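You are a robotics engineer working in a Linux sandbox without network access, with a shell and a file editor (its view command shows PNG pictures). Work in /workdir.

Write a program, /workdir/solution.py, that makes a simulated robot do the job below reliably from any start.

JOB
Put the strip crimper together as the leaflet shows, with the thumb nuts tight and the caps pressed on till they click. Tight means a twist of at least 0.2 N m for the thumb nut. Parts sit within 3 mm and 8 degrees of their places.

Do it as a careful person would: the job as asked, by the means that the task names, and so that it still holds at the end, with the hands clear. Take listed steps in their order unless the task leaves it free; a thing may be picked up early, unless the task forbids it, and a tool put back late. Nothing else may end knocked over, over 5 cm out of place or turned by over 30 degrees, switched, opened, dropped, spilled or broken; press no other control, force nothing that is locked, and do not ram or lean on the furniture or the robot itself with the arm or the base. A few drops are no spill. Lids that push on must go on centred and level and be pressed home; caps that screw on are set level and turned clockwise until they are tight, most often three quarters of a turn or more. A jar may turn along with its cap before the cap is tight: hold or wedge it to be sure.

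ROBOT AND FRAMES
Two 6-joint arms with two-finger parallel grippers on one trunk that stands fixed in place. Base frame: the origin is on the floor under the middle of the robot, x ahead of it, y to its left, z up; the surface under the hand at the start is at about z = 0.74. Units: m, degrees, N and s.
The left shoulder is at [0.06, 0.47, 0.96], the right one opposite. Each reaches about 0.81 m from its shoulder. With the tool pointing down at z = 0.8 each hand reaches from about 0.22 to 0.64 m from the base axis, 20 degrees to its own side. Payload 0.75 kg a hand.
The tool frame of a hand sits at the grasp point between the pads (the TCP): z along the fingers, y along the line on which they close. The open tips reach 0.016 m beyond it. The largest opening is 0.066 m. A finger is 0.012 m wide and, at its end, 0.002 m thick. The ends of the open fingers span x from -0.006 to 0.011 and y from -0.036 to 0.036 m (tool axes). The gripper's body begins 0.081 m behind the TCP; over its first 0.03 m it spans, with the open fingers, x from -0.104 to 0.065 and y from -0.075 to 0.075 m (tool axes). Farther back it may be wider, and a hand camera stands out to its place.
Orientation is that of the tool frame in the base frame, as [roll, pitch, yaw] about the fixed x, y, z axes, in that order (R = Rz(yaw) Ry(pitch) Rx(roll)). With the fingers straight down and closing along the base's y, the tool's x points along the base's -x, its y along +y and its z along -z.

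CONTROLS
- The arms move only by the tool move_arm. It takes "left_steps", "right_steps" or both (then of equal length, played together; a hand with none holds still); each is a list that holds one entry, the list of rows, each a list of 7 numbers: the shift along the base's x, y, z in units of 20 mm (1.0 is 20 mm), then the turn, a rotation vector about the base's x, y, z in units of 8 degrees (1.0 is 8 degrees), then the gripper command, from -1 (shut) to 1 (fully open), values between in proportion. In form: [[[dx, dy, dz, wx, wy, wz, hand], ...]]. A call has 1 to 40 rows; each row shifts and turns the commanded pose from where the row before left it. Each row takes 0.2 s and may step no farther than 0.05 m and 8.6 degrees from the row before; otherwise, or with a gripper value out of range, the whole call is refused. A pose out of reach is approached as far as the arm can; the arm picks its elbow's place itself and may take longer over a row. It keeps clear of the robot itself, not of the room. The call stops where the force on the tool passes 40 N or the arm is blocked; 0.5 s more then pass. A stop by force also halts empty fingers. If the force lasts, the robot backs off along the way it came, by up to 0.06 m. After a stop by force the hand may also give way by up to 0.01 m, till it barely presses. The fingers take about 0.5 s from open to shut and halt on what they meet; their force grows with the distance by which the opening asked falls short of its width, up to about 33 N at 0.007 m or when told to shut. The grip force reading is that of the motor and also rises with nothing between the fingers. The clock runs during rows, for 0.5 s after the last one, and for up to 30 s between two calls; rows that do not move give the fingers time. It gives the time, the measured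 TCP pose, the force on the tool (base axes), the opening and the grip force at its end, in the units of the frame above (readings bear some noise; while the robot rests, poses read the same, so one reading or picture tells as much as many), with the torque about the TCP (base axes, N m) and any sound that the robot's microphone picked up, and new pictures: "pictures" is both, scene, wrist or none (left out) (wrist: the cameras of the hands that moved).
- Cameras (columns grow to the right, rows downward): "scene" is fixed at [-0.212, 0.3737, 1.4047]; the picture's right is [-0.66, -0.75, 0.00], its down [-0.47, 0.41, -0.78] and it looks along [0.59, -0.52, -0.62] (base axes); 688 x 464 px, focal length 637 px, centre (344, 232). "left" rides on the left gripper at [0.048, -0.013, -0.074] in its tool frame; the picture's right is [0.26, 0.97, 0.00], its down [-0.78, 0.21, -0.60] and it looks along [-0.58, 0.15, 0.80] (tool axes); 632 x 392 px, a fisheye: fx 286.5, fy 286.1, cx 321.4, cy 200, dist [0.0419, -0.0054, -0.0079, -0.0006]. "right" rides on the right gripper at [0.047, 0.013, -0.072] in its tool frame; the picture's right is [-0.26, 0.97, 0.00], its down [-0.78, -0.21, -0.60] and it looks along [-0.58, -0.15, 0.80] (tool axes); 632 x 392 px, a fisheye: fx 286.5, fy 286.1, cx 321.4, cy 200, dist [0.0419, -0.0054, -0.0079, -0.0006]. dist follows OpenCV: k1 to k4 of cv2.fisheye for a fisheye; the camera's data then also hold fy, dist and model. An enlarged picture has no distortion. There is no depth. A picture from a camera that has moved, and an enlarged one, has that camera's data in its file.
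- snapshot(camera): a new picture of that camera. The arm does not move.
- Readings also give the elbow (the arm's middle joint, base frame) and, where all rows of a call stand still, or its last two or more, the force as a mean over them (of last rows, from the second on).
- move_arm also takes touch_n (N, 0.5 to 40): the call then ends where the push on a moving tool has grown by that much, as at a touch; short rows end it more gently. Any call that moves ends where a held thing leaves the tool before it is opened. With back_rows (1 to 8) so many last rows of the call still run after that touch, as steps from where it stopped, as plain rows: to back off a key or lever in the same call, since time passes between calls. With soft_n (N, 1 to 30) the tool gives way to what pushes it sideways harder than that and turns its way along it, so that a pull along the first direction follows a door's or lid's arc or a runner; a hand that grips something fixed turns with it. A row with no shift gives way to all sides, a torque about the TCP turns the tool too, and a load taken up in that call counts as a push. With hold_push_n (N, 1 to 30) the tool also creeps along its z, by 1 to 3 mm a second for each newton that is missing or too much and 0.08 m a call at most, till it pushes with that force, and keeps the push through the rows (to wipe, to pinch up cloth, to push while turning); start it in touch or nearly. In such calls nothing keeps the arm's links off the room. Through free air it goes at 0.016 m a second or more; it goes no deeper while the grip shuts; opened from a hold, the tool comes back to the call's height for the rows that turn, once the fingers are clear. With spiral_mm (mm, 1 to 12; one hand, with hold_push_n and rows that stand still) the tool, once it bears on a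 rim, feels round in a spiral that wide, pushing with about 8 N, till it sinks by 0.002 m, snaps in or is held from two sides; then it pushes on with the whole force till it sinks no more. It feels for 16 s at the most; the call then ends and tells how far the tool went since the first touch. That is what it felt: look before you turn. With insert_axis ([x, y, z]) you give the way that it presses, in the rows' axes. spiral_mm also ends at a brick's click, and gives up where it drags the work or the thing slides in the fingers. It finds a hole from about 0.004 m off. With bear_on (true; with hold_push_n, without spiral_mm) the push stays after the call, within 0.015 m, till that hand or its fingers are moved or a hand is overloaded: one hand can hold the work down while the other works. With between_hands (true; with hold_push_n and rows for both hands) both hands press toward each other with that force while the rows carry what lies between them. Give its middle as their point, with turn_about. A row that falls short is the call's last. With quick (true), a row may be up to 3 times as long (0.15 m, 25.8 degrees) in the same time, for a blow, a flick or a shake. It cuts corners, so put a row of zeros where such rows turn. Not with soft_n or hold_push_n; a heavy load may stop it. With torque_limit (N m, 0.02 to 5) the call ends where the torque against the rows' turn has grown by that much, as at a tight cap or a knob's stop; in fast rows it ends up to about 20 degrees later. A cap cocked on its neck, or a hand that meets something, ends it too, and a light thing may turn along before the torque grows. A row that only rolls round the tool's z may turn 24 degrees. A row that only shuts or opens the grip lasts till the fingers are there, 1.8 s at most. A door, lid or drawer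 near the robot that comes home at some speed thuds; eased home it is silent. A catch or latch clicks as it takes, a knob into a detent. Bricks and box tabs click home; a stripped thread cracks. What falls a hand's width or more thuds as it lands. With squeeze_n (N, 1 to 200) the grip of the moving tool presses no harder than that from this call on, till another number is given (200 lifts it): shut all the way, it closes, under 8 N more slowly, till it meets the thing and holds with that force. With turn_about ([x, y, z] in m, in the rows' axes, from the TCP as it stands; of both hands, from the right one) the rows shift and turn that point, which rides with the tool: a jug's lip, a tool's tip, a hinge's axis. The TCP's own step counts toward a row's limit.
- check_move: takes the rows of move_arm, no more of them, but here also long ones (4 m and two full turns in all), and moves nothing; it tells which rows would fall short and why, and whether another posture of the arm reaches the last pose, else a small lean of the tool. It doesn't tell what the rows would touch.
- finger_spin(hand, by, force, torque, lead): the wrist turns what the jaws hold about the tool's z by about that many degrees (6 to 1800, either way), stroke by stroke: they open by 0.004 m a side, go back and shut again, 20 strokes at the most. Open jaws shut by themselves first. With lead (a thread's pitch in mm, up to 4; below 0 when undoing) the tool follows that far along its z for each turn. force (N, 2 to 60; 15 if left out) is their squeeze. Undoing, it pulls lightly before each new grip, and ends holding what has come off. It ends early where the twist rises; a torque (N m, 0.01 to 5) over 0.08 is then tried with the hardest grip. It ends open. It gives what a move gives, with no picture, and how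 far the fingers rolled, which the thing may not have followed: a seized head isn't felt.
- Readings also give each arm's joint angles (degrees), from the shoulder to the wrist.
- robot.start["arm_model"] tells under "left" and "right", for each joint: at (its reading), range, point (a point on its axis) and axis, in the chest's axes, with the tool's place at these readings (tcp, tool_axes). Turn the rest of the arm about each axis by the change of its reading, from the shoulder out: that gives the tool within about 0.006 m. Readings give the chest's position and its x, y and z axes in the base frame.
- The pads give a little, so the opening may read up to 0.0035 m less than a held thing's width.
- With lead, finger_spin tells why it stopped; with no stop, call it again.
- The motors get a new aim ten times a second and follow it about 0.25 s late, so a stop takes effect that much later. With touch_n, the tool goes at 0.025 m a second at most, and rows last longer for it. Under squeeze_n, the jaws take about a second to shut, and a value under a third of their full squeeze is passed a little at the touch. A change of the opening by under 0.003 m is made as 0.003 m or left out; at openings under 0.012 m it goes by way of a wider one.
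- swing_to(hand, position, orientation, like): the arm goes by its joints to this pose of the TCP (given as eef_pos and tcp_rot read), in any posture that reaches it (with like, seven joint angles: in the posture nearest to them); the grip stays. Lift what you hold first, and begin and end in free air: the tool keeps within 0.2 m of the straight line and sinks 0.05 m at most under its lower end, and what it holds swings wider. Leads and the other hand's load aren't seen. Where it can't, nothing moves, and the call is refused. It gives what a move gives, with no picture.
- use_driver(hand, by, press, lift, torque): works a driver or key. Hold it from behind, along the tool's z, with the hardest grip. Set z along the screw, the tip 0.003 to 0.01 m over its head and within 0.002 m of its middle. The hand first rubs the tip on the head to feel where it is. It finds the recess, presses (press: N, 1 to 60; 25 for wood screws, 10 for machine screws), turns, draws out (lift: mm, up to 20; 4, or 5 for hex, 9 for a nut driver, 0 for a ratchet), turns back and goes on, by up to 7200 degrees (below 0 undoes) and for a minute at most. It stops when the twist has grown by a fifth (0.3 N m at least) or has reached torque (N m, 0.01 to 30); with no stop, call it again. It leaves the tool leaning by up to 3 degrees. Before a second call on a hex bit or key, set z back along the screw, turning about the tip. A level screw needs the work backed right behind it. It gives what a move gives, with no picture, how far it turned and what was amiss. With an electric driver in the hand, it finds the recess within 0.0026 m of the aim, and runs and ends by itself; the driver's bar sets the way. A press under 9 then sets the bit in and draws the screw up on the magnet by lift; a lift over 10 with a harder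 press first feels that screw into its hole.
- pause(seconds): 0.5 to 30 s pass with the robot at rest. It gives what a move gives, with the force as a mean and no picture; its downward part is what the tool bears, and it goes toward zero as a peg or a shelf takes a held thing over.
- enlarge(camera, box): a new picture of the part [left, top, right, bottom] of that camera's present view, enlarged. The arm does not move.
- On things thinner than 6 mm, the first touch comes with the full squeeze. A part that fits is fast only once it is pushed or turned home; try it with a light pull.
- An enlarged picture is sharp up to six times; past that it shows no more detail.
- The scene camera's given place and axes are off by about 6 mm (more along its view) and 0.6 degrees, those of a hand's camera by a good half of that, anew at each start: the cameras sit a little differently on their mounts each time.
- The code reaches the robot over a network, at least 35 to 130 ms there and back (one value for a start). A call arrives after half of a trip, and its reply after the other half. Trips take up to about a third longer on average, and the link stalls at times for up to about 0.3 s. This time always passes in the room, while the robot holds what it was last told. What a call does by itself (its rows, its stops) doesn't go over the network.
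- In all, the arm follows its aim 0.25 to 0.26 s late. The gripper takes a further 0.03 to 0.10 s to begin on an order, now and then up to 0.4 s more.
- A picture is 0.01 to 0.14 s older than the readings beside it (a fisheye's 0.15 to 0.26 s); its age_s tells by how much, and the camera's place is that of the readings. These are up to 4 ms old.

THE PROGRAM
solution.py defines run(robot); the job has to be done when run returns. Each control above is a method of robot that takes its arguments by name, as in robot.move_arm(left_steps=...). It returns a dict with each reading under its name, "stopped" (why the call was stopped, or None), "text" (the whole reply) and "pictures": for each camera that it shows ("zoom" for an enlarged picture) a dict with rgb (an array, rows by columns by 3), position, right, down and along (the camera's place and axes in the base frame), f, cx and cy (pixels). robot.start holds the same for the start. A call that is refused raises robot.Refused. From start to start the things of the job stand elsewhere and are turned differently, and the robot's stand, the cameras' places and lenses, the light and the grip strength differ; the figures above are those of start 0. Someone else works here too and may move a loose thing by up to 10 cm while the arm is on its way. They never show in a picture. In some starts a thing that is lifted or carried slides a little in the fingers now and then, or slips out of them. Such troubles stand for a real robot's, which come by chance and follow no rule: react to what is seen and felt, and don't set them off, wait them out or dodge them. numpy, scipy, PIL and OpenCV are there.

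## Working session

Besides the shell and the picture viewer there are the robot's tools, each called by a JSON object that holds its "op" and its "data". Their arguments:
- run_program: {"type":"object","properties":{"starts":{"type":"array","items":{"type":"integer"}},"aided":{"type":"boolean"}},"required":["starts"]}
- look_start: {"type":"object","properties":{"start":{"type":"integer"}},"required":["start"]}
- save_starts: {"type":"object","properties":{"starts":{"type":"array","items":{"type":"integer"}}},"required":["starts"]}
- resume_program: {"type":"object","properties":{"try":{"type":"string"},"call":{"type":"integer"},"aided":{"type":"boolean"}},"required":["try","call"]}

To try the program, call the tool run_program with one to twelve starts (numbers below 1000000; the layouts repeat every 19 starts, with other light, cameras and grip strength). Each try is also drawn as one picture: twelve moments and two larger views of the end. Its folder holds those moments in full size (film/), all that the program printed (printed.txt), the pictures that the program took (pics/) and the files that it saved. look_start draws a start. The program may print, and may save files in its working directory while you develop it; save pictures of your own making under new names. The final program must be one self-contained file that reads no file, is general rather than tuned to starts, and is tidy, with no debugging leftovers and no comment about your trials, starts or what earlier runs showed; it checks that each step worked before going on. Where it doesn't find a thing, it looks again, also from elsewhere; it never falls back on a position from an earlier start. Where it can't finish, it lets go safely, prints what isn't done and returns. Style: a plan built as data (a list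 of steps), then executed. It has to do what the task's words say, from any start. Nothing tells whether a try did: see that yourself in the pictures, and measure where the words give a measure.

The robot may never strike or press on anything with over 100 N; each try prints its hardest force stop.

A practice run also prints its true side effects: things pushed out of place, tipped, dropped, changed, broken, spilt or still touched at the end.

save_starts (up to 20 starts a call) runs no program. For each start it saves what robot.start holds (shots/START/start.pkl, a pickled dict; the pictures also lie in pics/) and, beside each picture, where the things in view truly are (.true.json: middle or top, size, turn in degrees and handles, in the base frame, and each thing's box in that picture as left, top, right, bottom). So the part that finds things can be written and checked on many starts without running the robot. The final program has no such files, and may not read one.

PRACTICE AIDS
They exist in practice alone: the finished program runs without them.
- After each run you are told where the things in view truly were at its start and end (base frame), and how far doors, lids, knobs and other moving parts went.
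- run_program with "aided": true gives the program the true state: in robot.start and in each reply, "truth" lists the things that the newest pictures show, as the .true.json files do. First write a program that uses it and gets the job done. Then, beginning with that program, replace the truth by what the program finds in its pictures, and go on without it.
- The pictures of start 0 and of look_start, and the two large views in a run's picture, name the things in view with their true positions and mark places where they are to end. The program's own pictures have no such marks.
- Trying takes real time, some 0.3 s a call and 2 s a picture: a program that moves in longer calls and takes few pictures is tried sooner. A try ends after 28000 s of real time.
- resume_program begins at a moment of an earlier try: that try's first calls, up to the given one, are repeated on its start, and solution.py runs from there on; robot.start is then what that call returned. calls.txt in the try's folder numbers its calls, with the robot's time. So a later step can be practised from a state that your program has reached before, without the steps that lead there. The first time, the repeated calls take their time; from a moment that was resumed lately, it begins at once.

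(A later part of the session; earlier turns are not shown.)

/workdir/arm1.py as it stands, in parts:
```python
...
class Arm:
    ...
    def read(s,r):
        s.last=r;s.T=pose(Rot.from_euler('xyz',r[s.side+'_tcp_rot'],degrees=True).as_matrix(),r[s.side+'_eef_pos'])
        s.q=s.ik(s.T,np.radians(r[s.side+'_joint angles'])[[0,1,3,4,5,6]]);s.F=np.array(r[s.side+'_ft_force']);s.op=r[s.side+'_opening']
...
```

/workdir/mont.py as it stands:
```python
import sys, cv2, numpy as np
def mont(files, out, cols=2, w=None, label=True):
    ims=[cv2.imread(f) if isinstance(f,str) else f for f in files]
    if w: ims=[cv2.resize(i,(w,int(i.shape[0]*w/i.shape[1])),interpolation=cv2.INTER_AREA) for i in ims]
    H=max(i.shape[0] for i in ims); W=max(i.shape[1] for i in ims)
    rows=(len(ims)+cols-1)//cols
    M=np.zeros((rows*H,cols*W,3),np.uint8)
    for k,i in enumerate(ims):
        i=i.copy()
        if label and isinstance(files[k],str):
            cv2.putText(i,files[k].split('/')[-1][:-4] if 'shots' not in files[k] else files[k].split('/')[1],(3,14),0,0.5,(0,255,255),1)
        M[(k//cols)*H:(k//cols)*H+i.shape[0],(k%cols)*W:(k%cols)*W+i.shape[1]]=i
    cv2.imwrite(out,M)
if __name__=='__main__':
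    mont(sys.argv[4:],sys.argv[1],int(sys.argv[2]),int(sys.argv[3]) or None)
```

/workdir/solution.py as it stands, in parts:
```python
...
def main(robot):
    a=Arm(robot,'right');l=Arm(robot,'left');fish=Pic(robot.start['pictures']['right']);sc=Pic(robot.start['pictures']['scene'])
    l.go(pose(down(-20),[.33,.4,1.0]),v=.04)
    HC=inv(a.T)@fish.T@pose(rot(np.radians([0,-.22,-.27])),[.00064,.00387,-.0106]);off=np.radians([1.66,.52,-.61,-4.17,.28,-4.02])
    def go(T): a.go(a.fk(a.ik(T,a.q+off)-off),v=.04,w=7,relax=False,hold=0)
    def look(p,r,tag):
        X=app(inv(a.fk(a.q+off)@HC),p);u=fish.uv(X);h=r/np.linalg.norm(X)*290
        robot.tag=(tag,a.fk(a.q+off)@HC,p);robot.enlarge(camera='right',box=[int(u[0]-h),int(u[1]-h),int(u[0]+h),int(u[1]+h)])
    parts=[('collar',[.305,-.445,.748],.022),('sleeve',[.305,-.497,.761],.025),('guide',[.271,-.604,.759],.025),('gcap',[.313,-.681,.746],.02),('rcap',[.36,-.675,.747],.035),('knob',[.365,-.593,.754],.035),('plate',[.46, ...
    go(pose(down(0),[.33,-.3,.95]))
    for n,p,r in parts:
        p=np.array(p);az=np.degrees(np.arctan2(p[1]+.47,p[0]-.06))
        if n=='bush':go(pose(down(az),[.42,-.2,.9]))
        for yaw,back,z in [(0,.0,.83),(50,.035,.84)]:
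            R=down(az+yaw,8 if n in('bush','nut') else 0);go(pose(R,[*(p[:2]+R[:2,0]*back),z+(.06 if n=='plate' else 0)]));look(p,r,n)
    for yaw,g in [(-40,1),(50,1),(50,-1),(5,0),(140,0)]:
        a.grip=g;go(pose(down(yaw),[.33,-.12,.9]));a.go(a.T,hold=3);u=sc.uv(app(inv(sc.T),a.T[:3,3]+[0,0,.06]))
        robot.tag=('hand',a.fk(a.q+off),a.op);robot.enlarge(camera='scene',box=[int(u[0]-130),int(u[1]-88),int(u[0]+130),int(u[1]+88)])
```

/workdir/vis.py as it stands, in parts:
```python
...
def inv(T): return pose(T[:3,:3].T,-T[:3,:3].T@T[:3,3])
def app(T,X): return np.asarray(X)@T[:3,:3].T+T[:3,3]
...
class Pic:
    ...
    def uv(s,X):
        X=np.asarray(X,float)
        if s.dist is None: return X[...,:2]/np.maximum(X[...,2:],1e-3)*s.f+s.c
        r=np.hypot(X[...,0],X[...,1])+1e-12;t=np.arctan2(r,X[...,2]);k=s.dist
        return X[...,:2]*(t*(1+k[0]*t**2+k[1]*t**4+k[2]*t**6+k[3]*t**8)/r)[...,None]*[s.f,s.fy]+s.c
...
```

View /workdir/tmp/a.png

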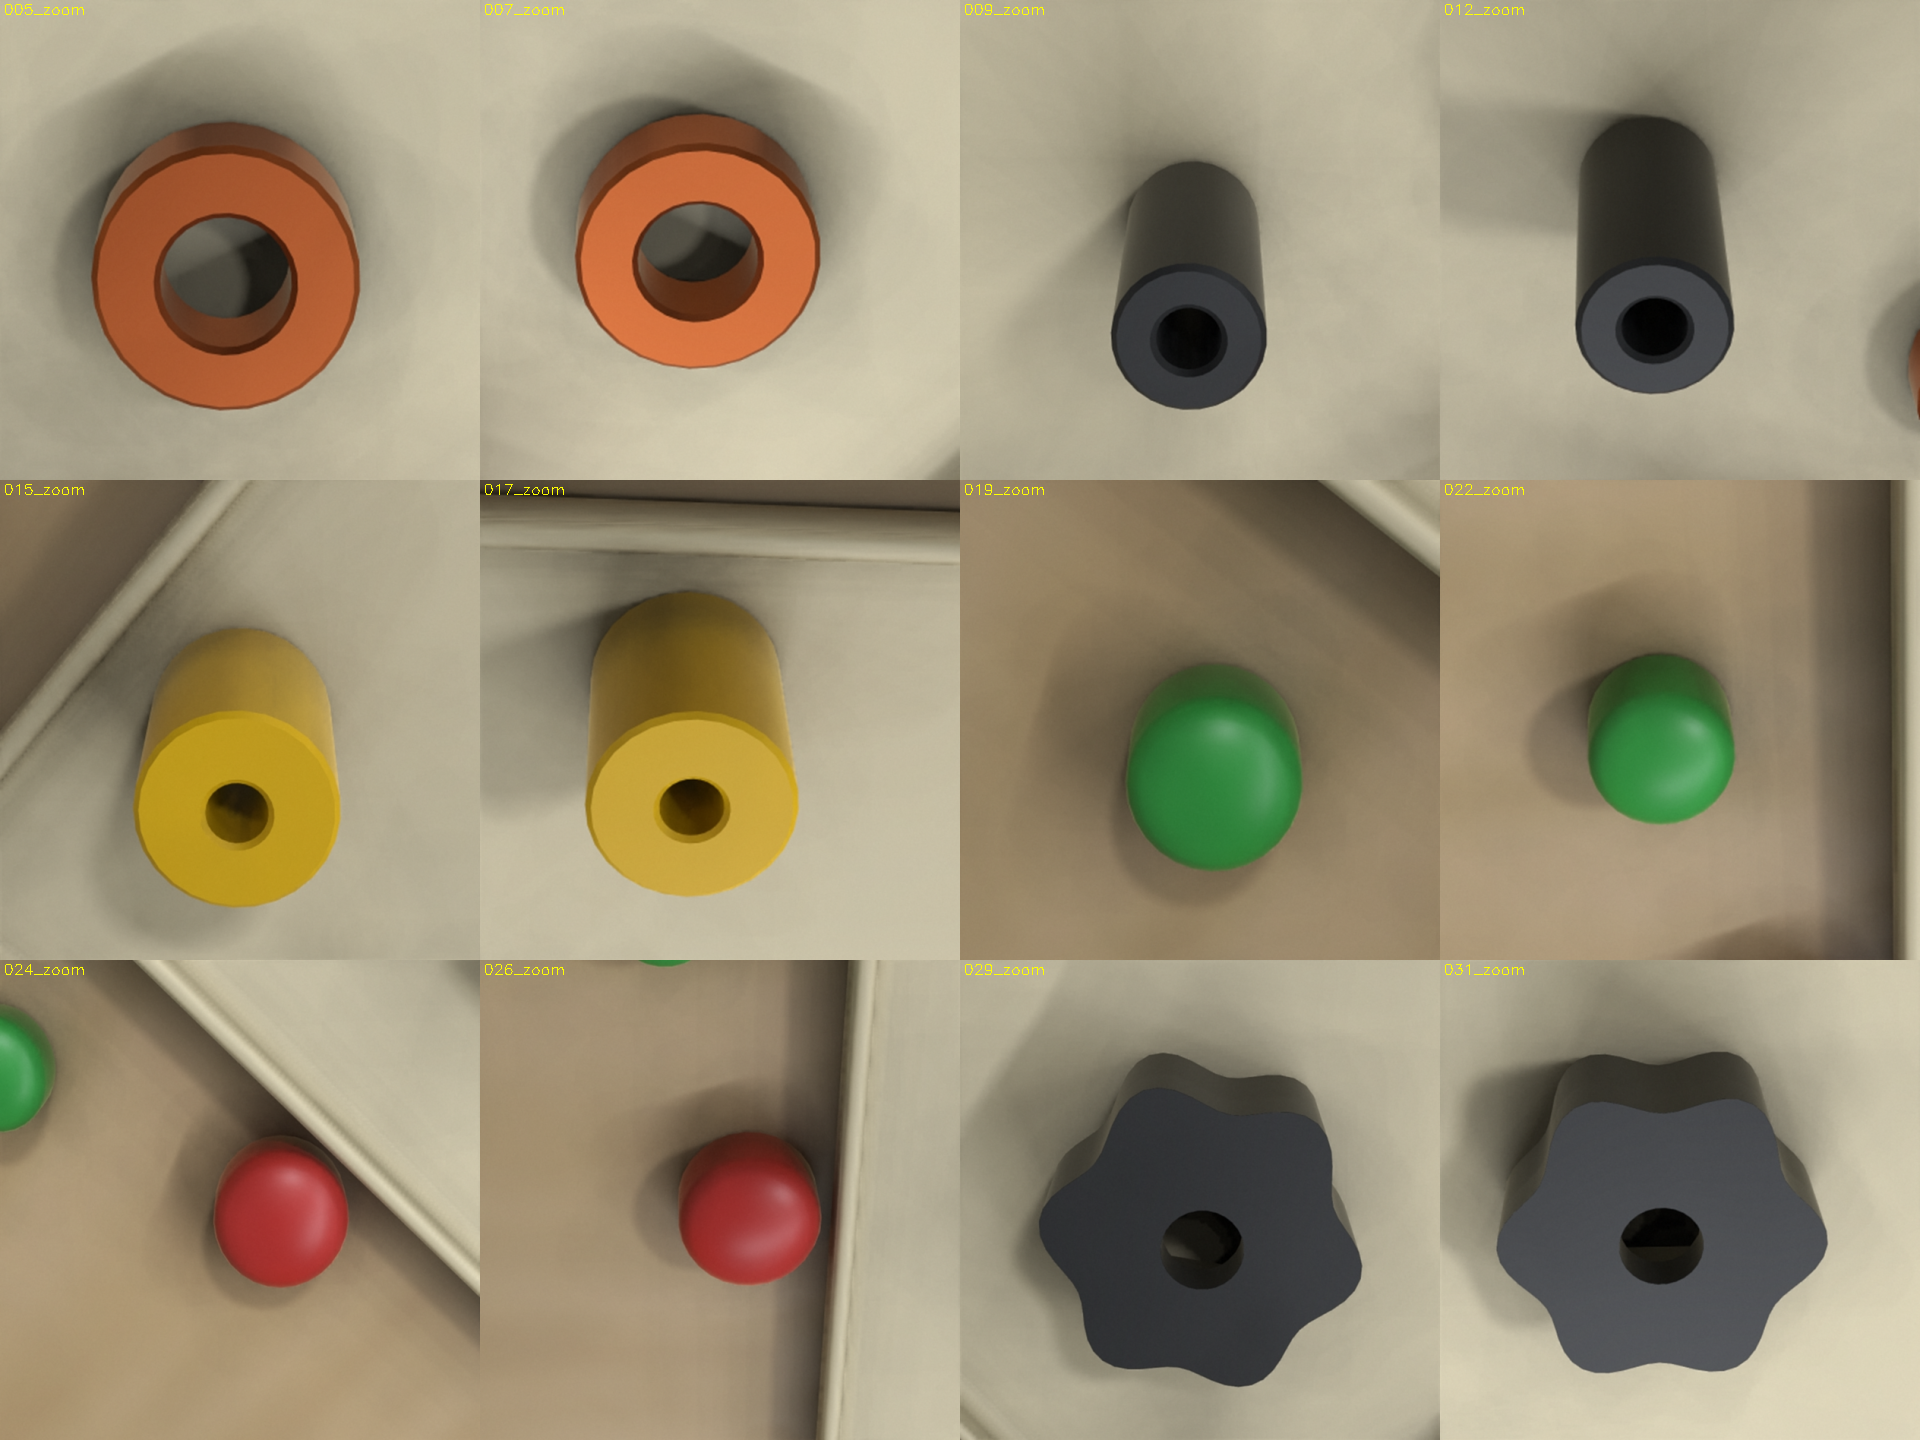

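View /workdir/tmp/b.png

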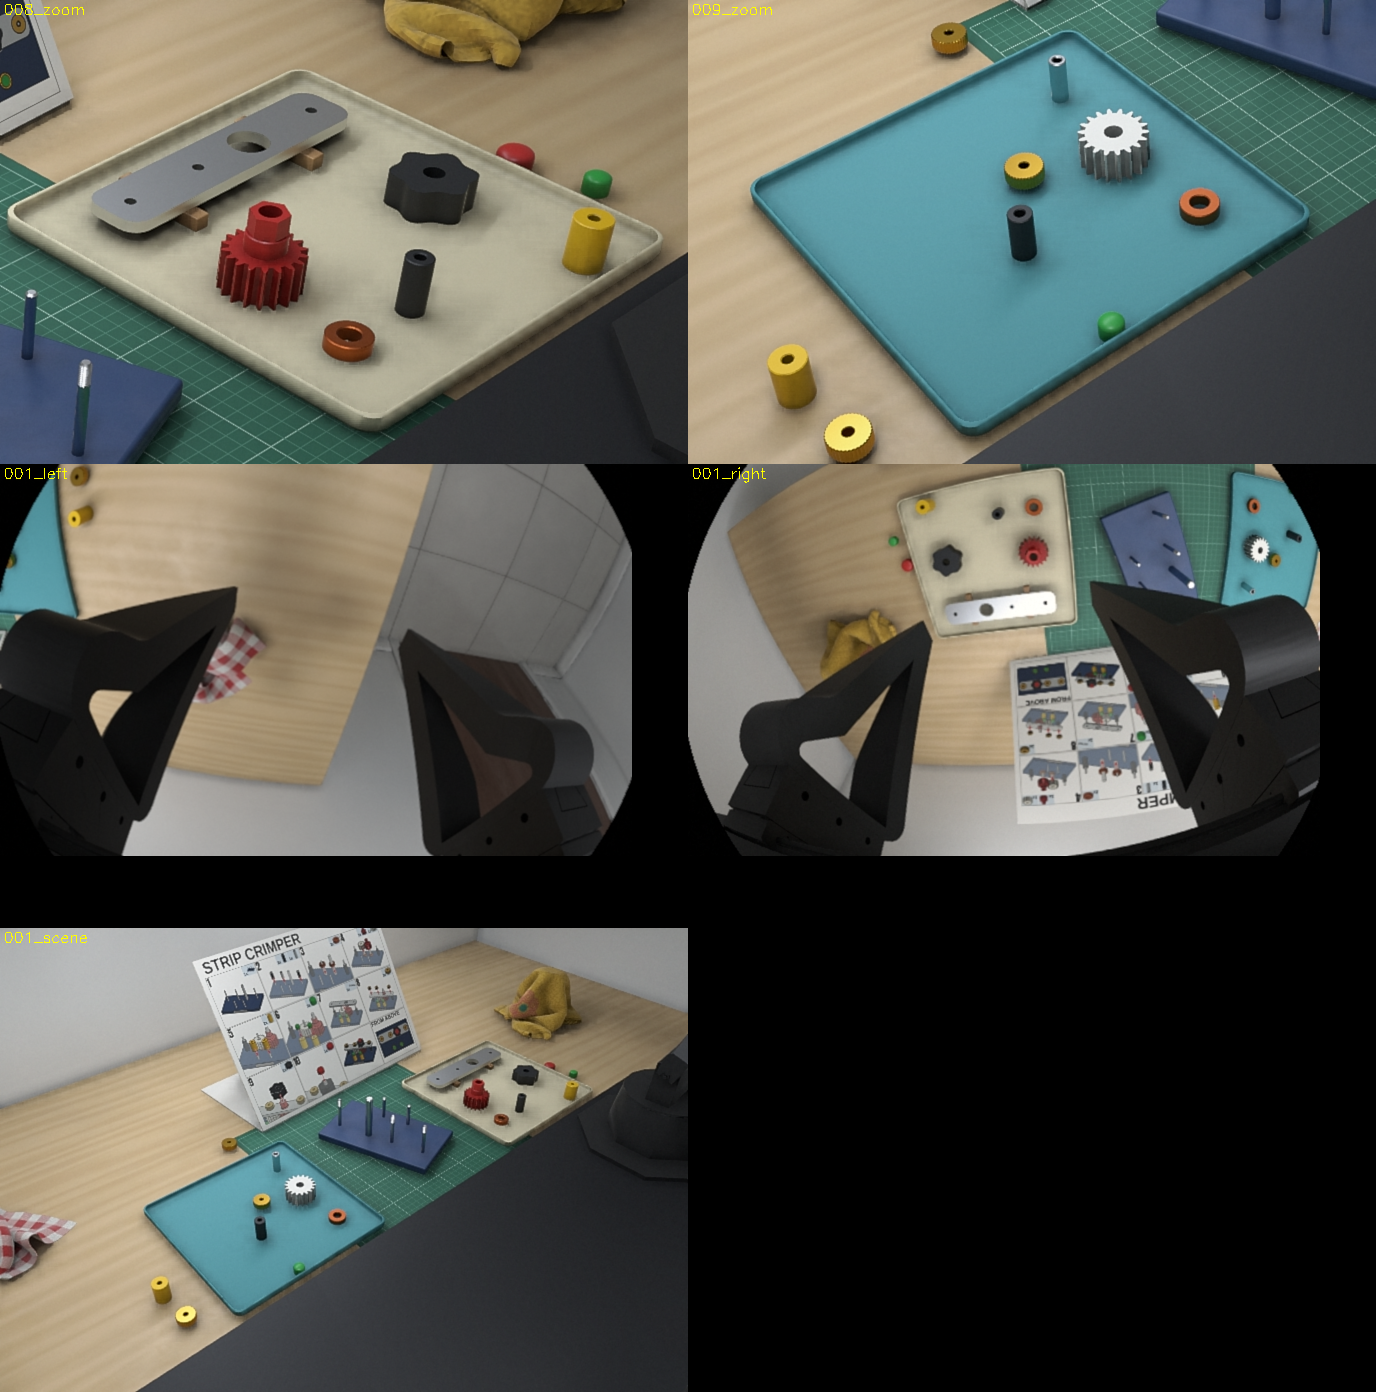

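View /workdir/tmp/c.png

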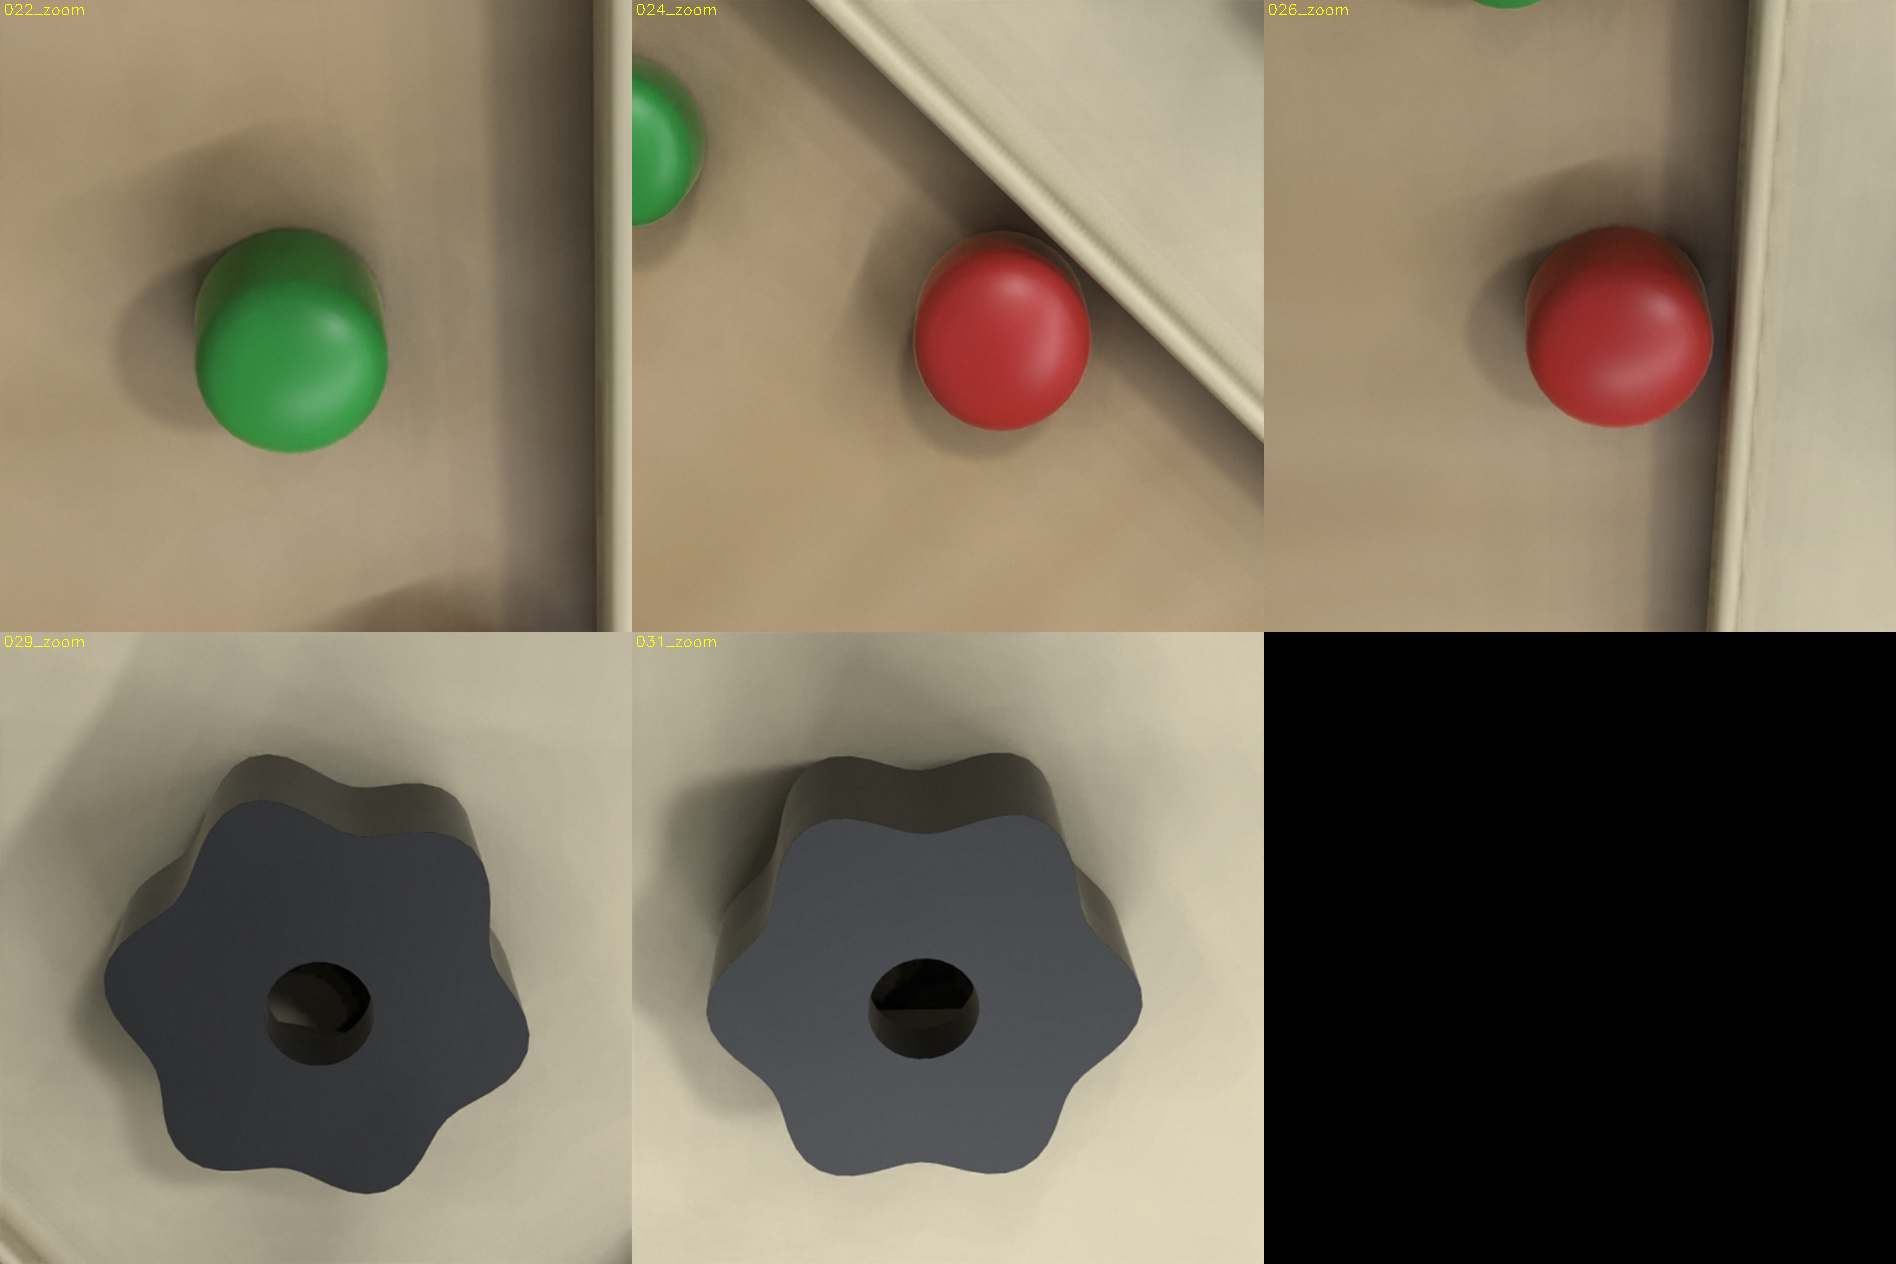

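```bash
cd /workdir; python3 - <<'E'
s=open('solution.py').read()
s=s.replace("box=[int(u[0]-h),int(u[1]-h),int(u[0]+h),int(u[1]+h)])","box=[int(u[0]-h),max(0,int(u[1]-h)),int(u[0]+h),min(392,int(u[1]+h))])")
s=s.replace("for n,p,r in parts:","for n,p,r in parts[6:]:").replace("('plate',[.46,-.525,.756],.11)","('plate',[.46,-.525,.756],.095)")
s=s.replace("u=sc.uv(app(inv(sc.T),a.T[:3,3]+[0,0,.06]))","u=np.clip(sc.uv(app(inv(sc.T),a.T[:3,3]+[0,0,.06])),[130,88],[550,370])")
open('solution.py','w').write(s)
E
```

```text
(no output)
```

{"op": "run_program", "data": {"starts": [0]}}

```text
start 0: the program ran to its end; ended at 52 s after 38 calls; force stops 0; side effects: none; picture: runs/009_start0/film.png
truly, at the start (base frame, m): crimper base middle [0.406, -0.259, 0.784], turned 20.0 degrees; steel bush middle [0.455, -0.065, 0.761], turned -90.0 degrees; bronze collar middle [0.305, -0.065, 0.748], turned -90.0 degrees; spacer sleeve middle [0.348, 0.04, 0.761], turned -151.0 degrees; guide roller middle [0.344, 0.198, 0.755], turned 31.0 degrees; bronze collar middle [0.305, -0.445, 0.748], turned -90.0 degrees; spacer sleeve middle [0.305, -0.497, 0.761], turned -90.0 degrees; guide roller middle [0.271, -0.604, 0.759], turned -167.0 degrees; plain fluted roller middle [0.38, -0.055, 0.756], turned -90.0 degrees; driving roller middle [0.372, -0.455, 0.767], turned -90.0 degrees; bridge plate middle [0.46, -0.525, 0.756], turned -90.0 degrees; turning knob middle [0.365, -0.593, 0.754], turned -17.0 degrees; guide cap middle [0.261, 0.039, 0.75], turned -29.0 degrees; guide cap middle [0.313, -0.681, 0.746], turned 174.0 degrees; thumb nut middle [0.291, 0.193, 0.747], turned 144.0 degrees; thumb nut middle [0.401, 0.002, 0.751], turned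 -63.0 degrees
truly, at the end (base frame, m): crimper base middle [0.406, -0.259, 0.784], turned 20.0 degrees; steel bush middle [0.455, -0.065, 0.761], turned -90.0 degrees; bronze collar middle [0.305, -0.065, 0.748], turned -90.0 degrees; spacer sleeve middle [0.348, 0.04, 0.761], turned -151.0 degrees; guide roller middle [0.344, 0.198, 0.755], turned 31.0 degrees; bronze collar middle [0.305, -0.445, 0.748], turned -90.0 degrees; spacer sleeve middle [0.305, -0.497, 0.761], turned -90.0 degrees; guide roller middle [0.271, -0.604, 0.759], turned -167.0 degrees; plain fluted roller middle [0.38, -0.055, 0.756], turned -90.0 degrees; driving roller middle [0.372, -0.455, 0.767], turned -90.0 degrees; bridge plate middle [0.46, -0.525, 0.756], turned -90.0 degrees; turning knob middle [0.365, -0.593, 0.754], turned -17.0 degrees; guide cap middle [0.261, 0.039, 0.75], turned -29.0 degrees; guide cap middle [0.313, -0.681, 0.746], turned 174.0 degrees; thumb nut middle [0.291, 0.193, 0.747], turned 144.0 degrees; thumb nut middle [0.401, 0.002, 0.751], turned -63.0 degrees
```

```bash
cd /workdir; python3 mont.py tmp/b.png 4 480 $(ls runs/009_start0/pics/*zoom.png | head -10); python3 mont.py tmp/c.png 3 560 $(ls runs/009_start0/pics/*zoom.png | tail -5)
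```

```text
(no output)
```

View /workdir/tmp/b.png

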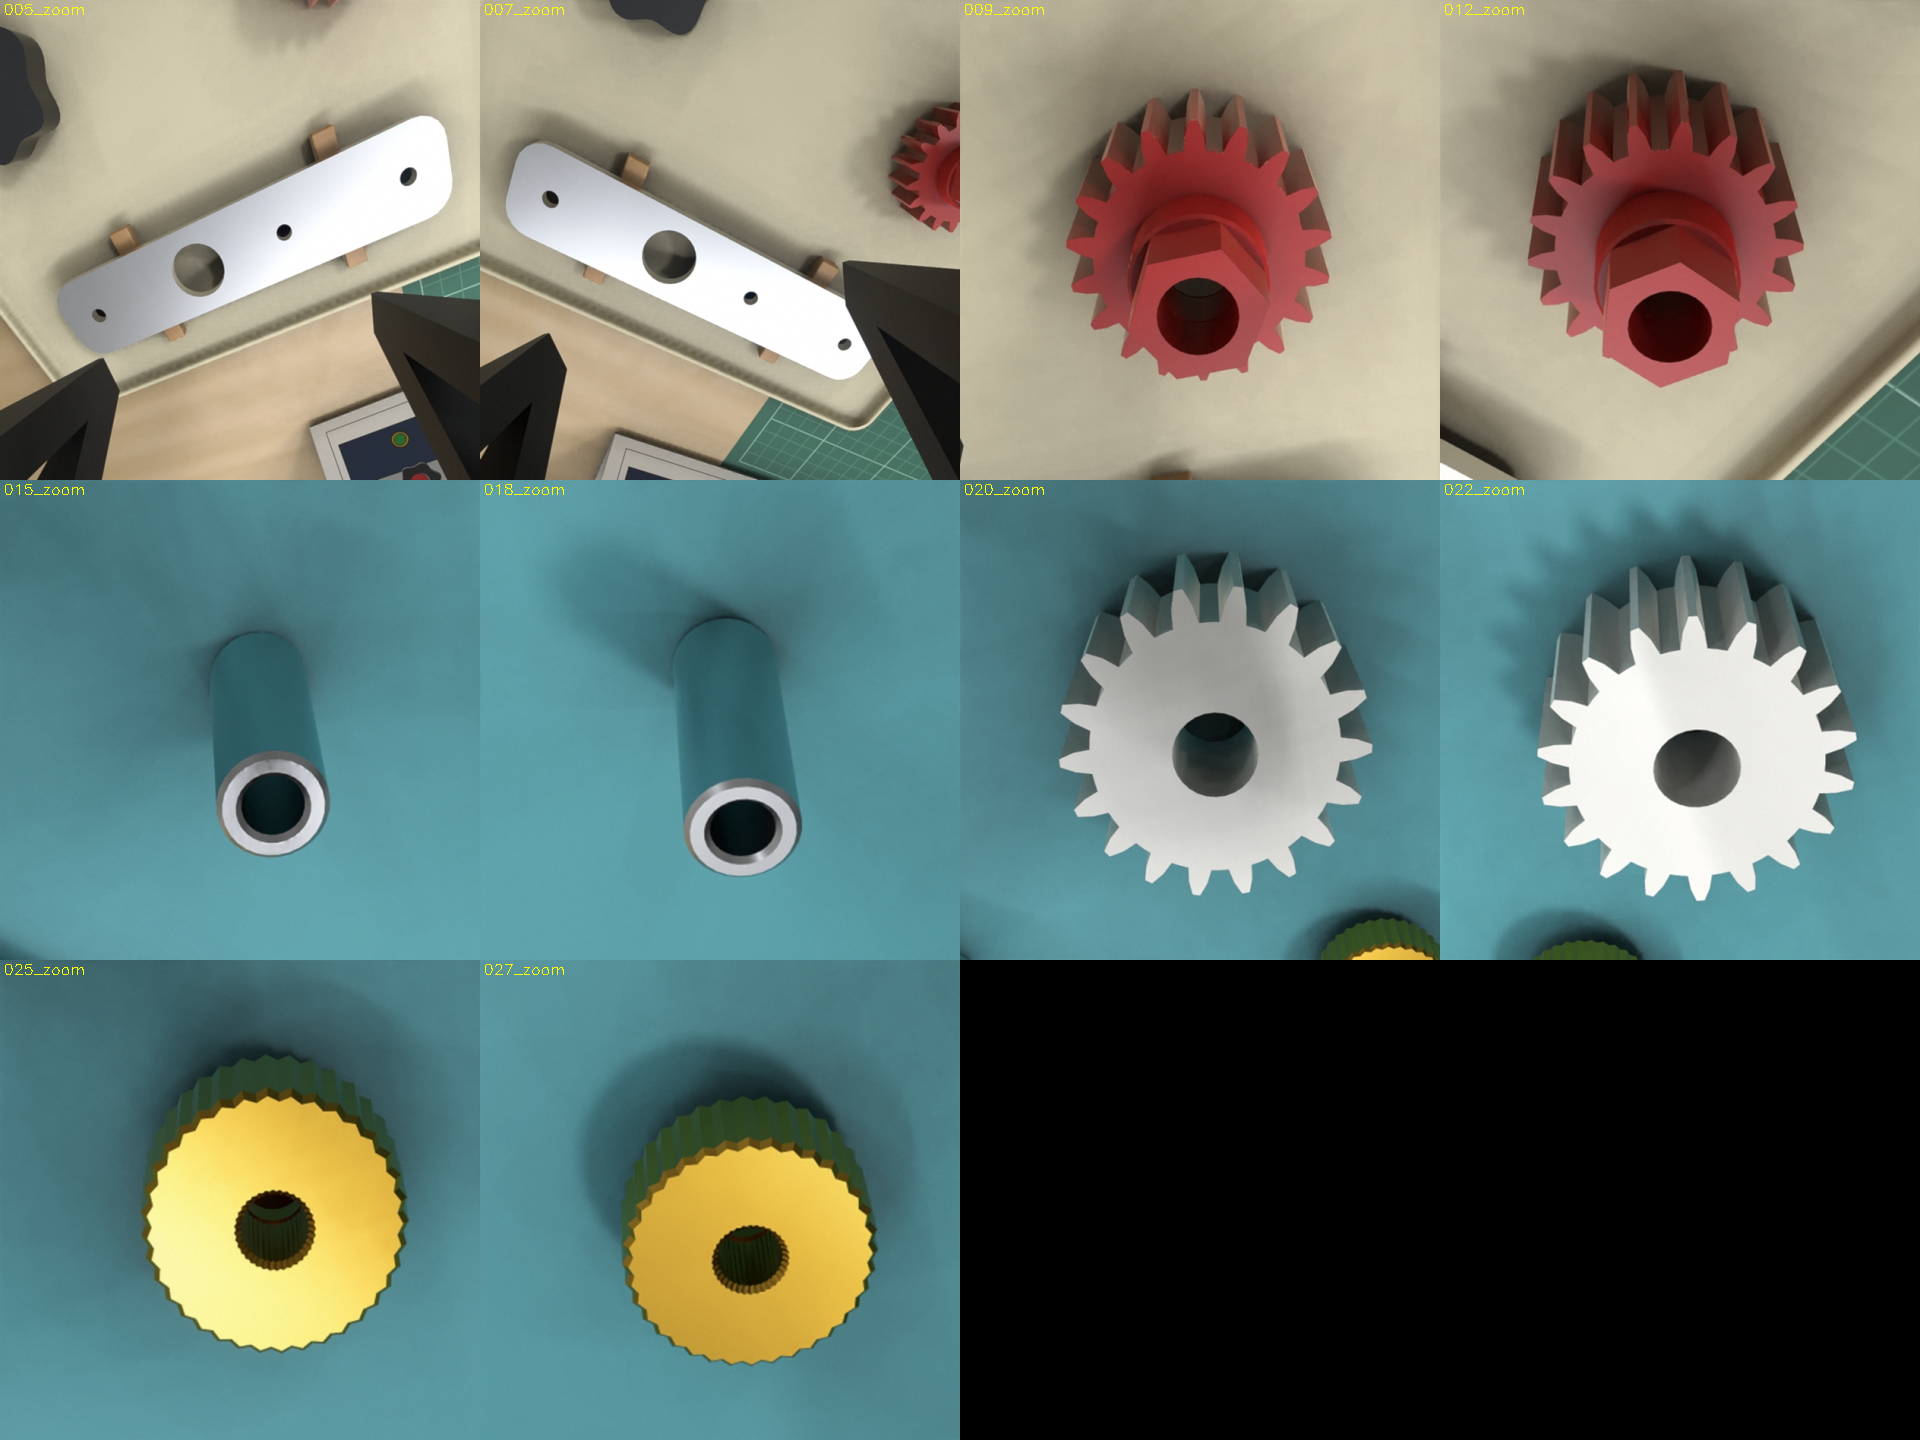

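View /workdir/tmp/c.png

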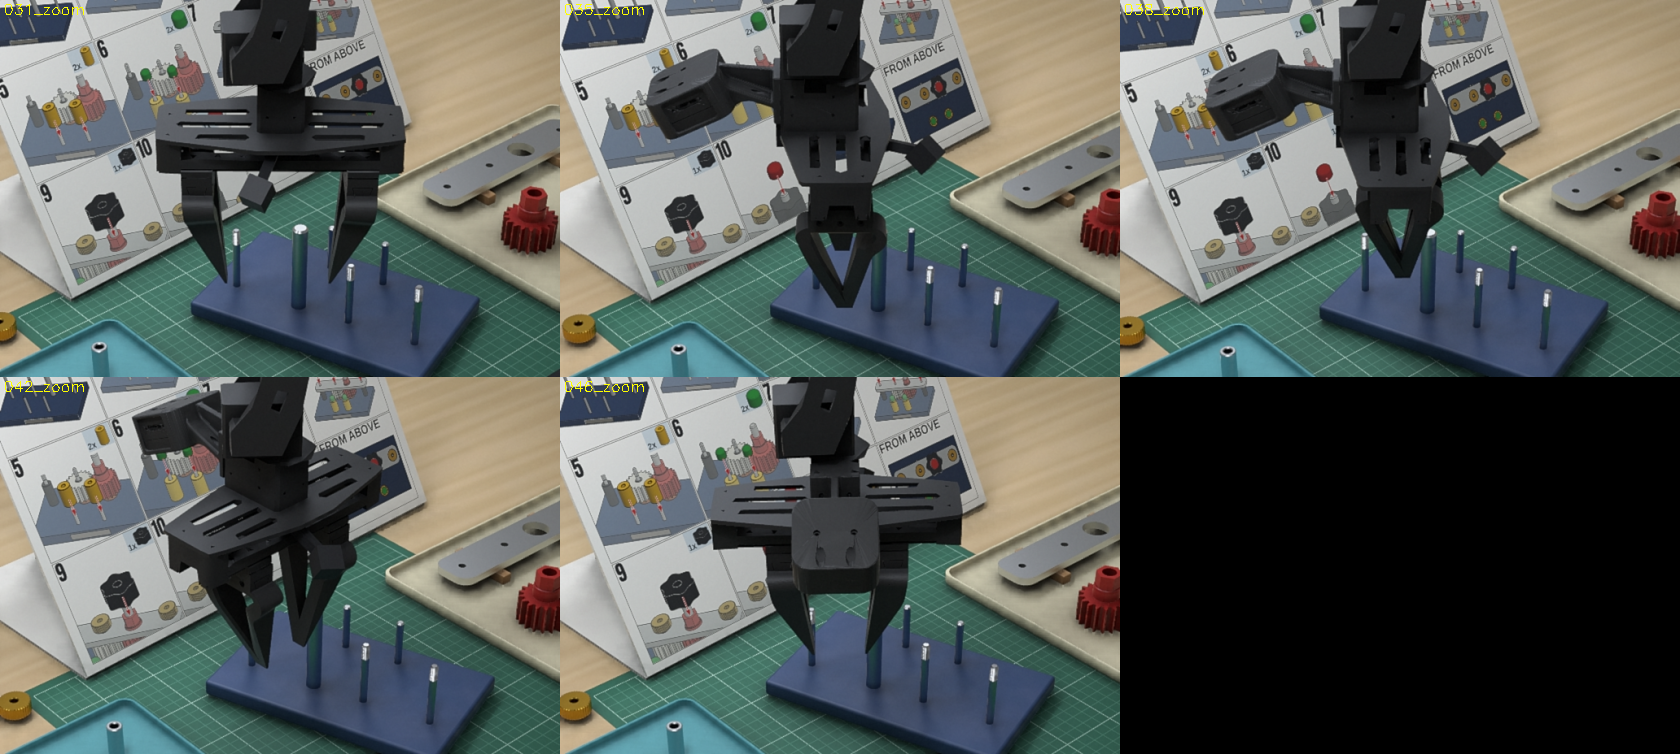

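```bash
cd /workdir && ls && wc -l *.py
```

```text
__pycache__
arm1.py
devlib.py
kin.py
mont.py
pics
plot.py
runs
shots
solution.py
start0
t1.py
t2.py
t3.py
t4.py
tmp
vis.py
   49 arm1.py
   36 devlib.py
   21 kin.py
   15 mont.py
   14 plot.py
   27 solution.py
   18 t1.py
   37 t2.py
   37 t3.py
   25 t4.py
  114 vis.py
  393 total
```

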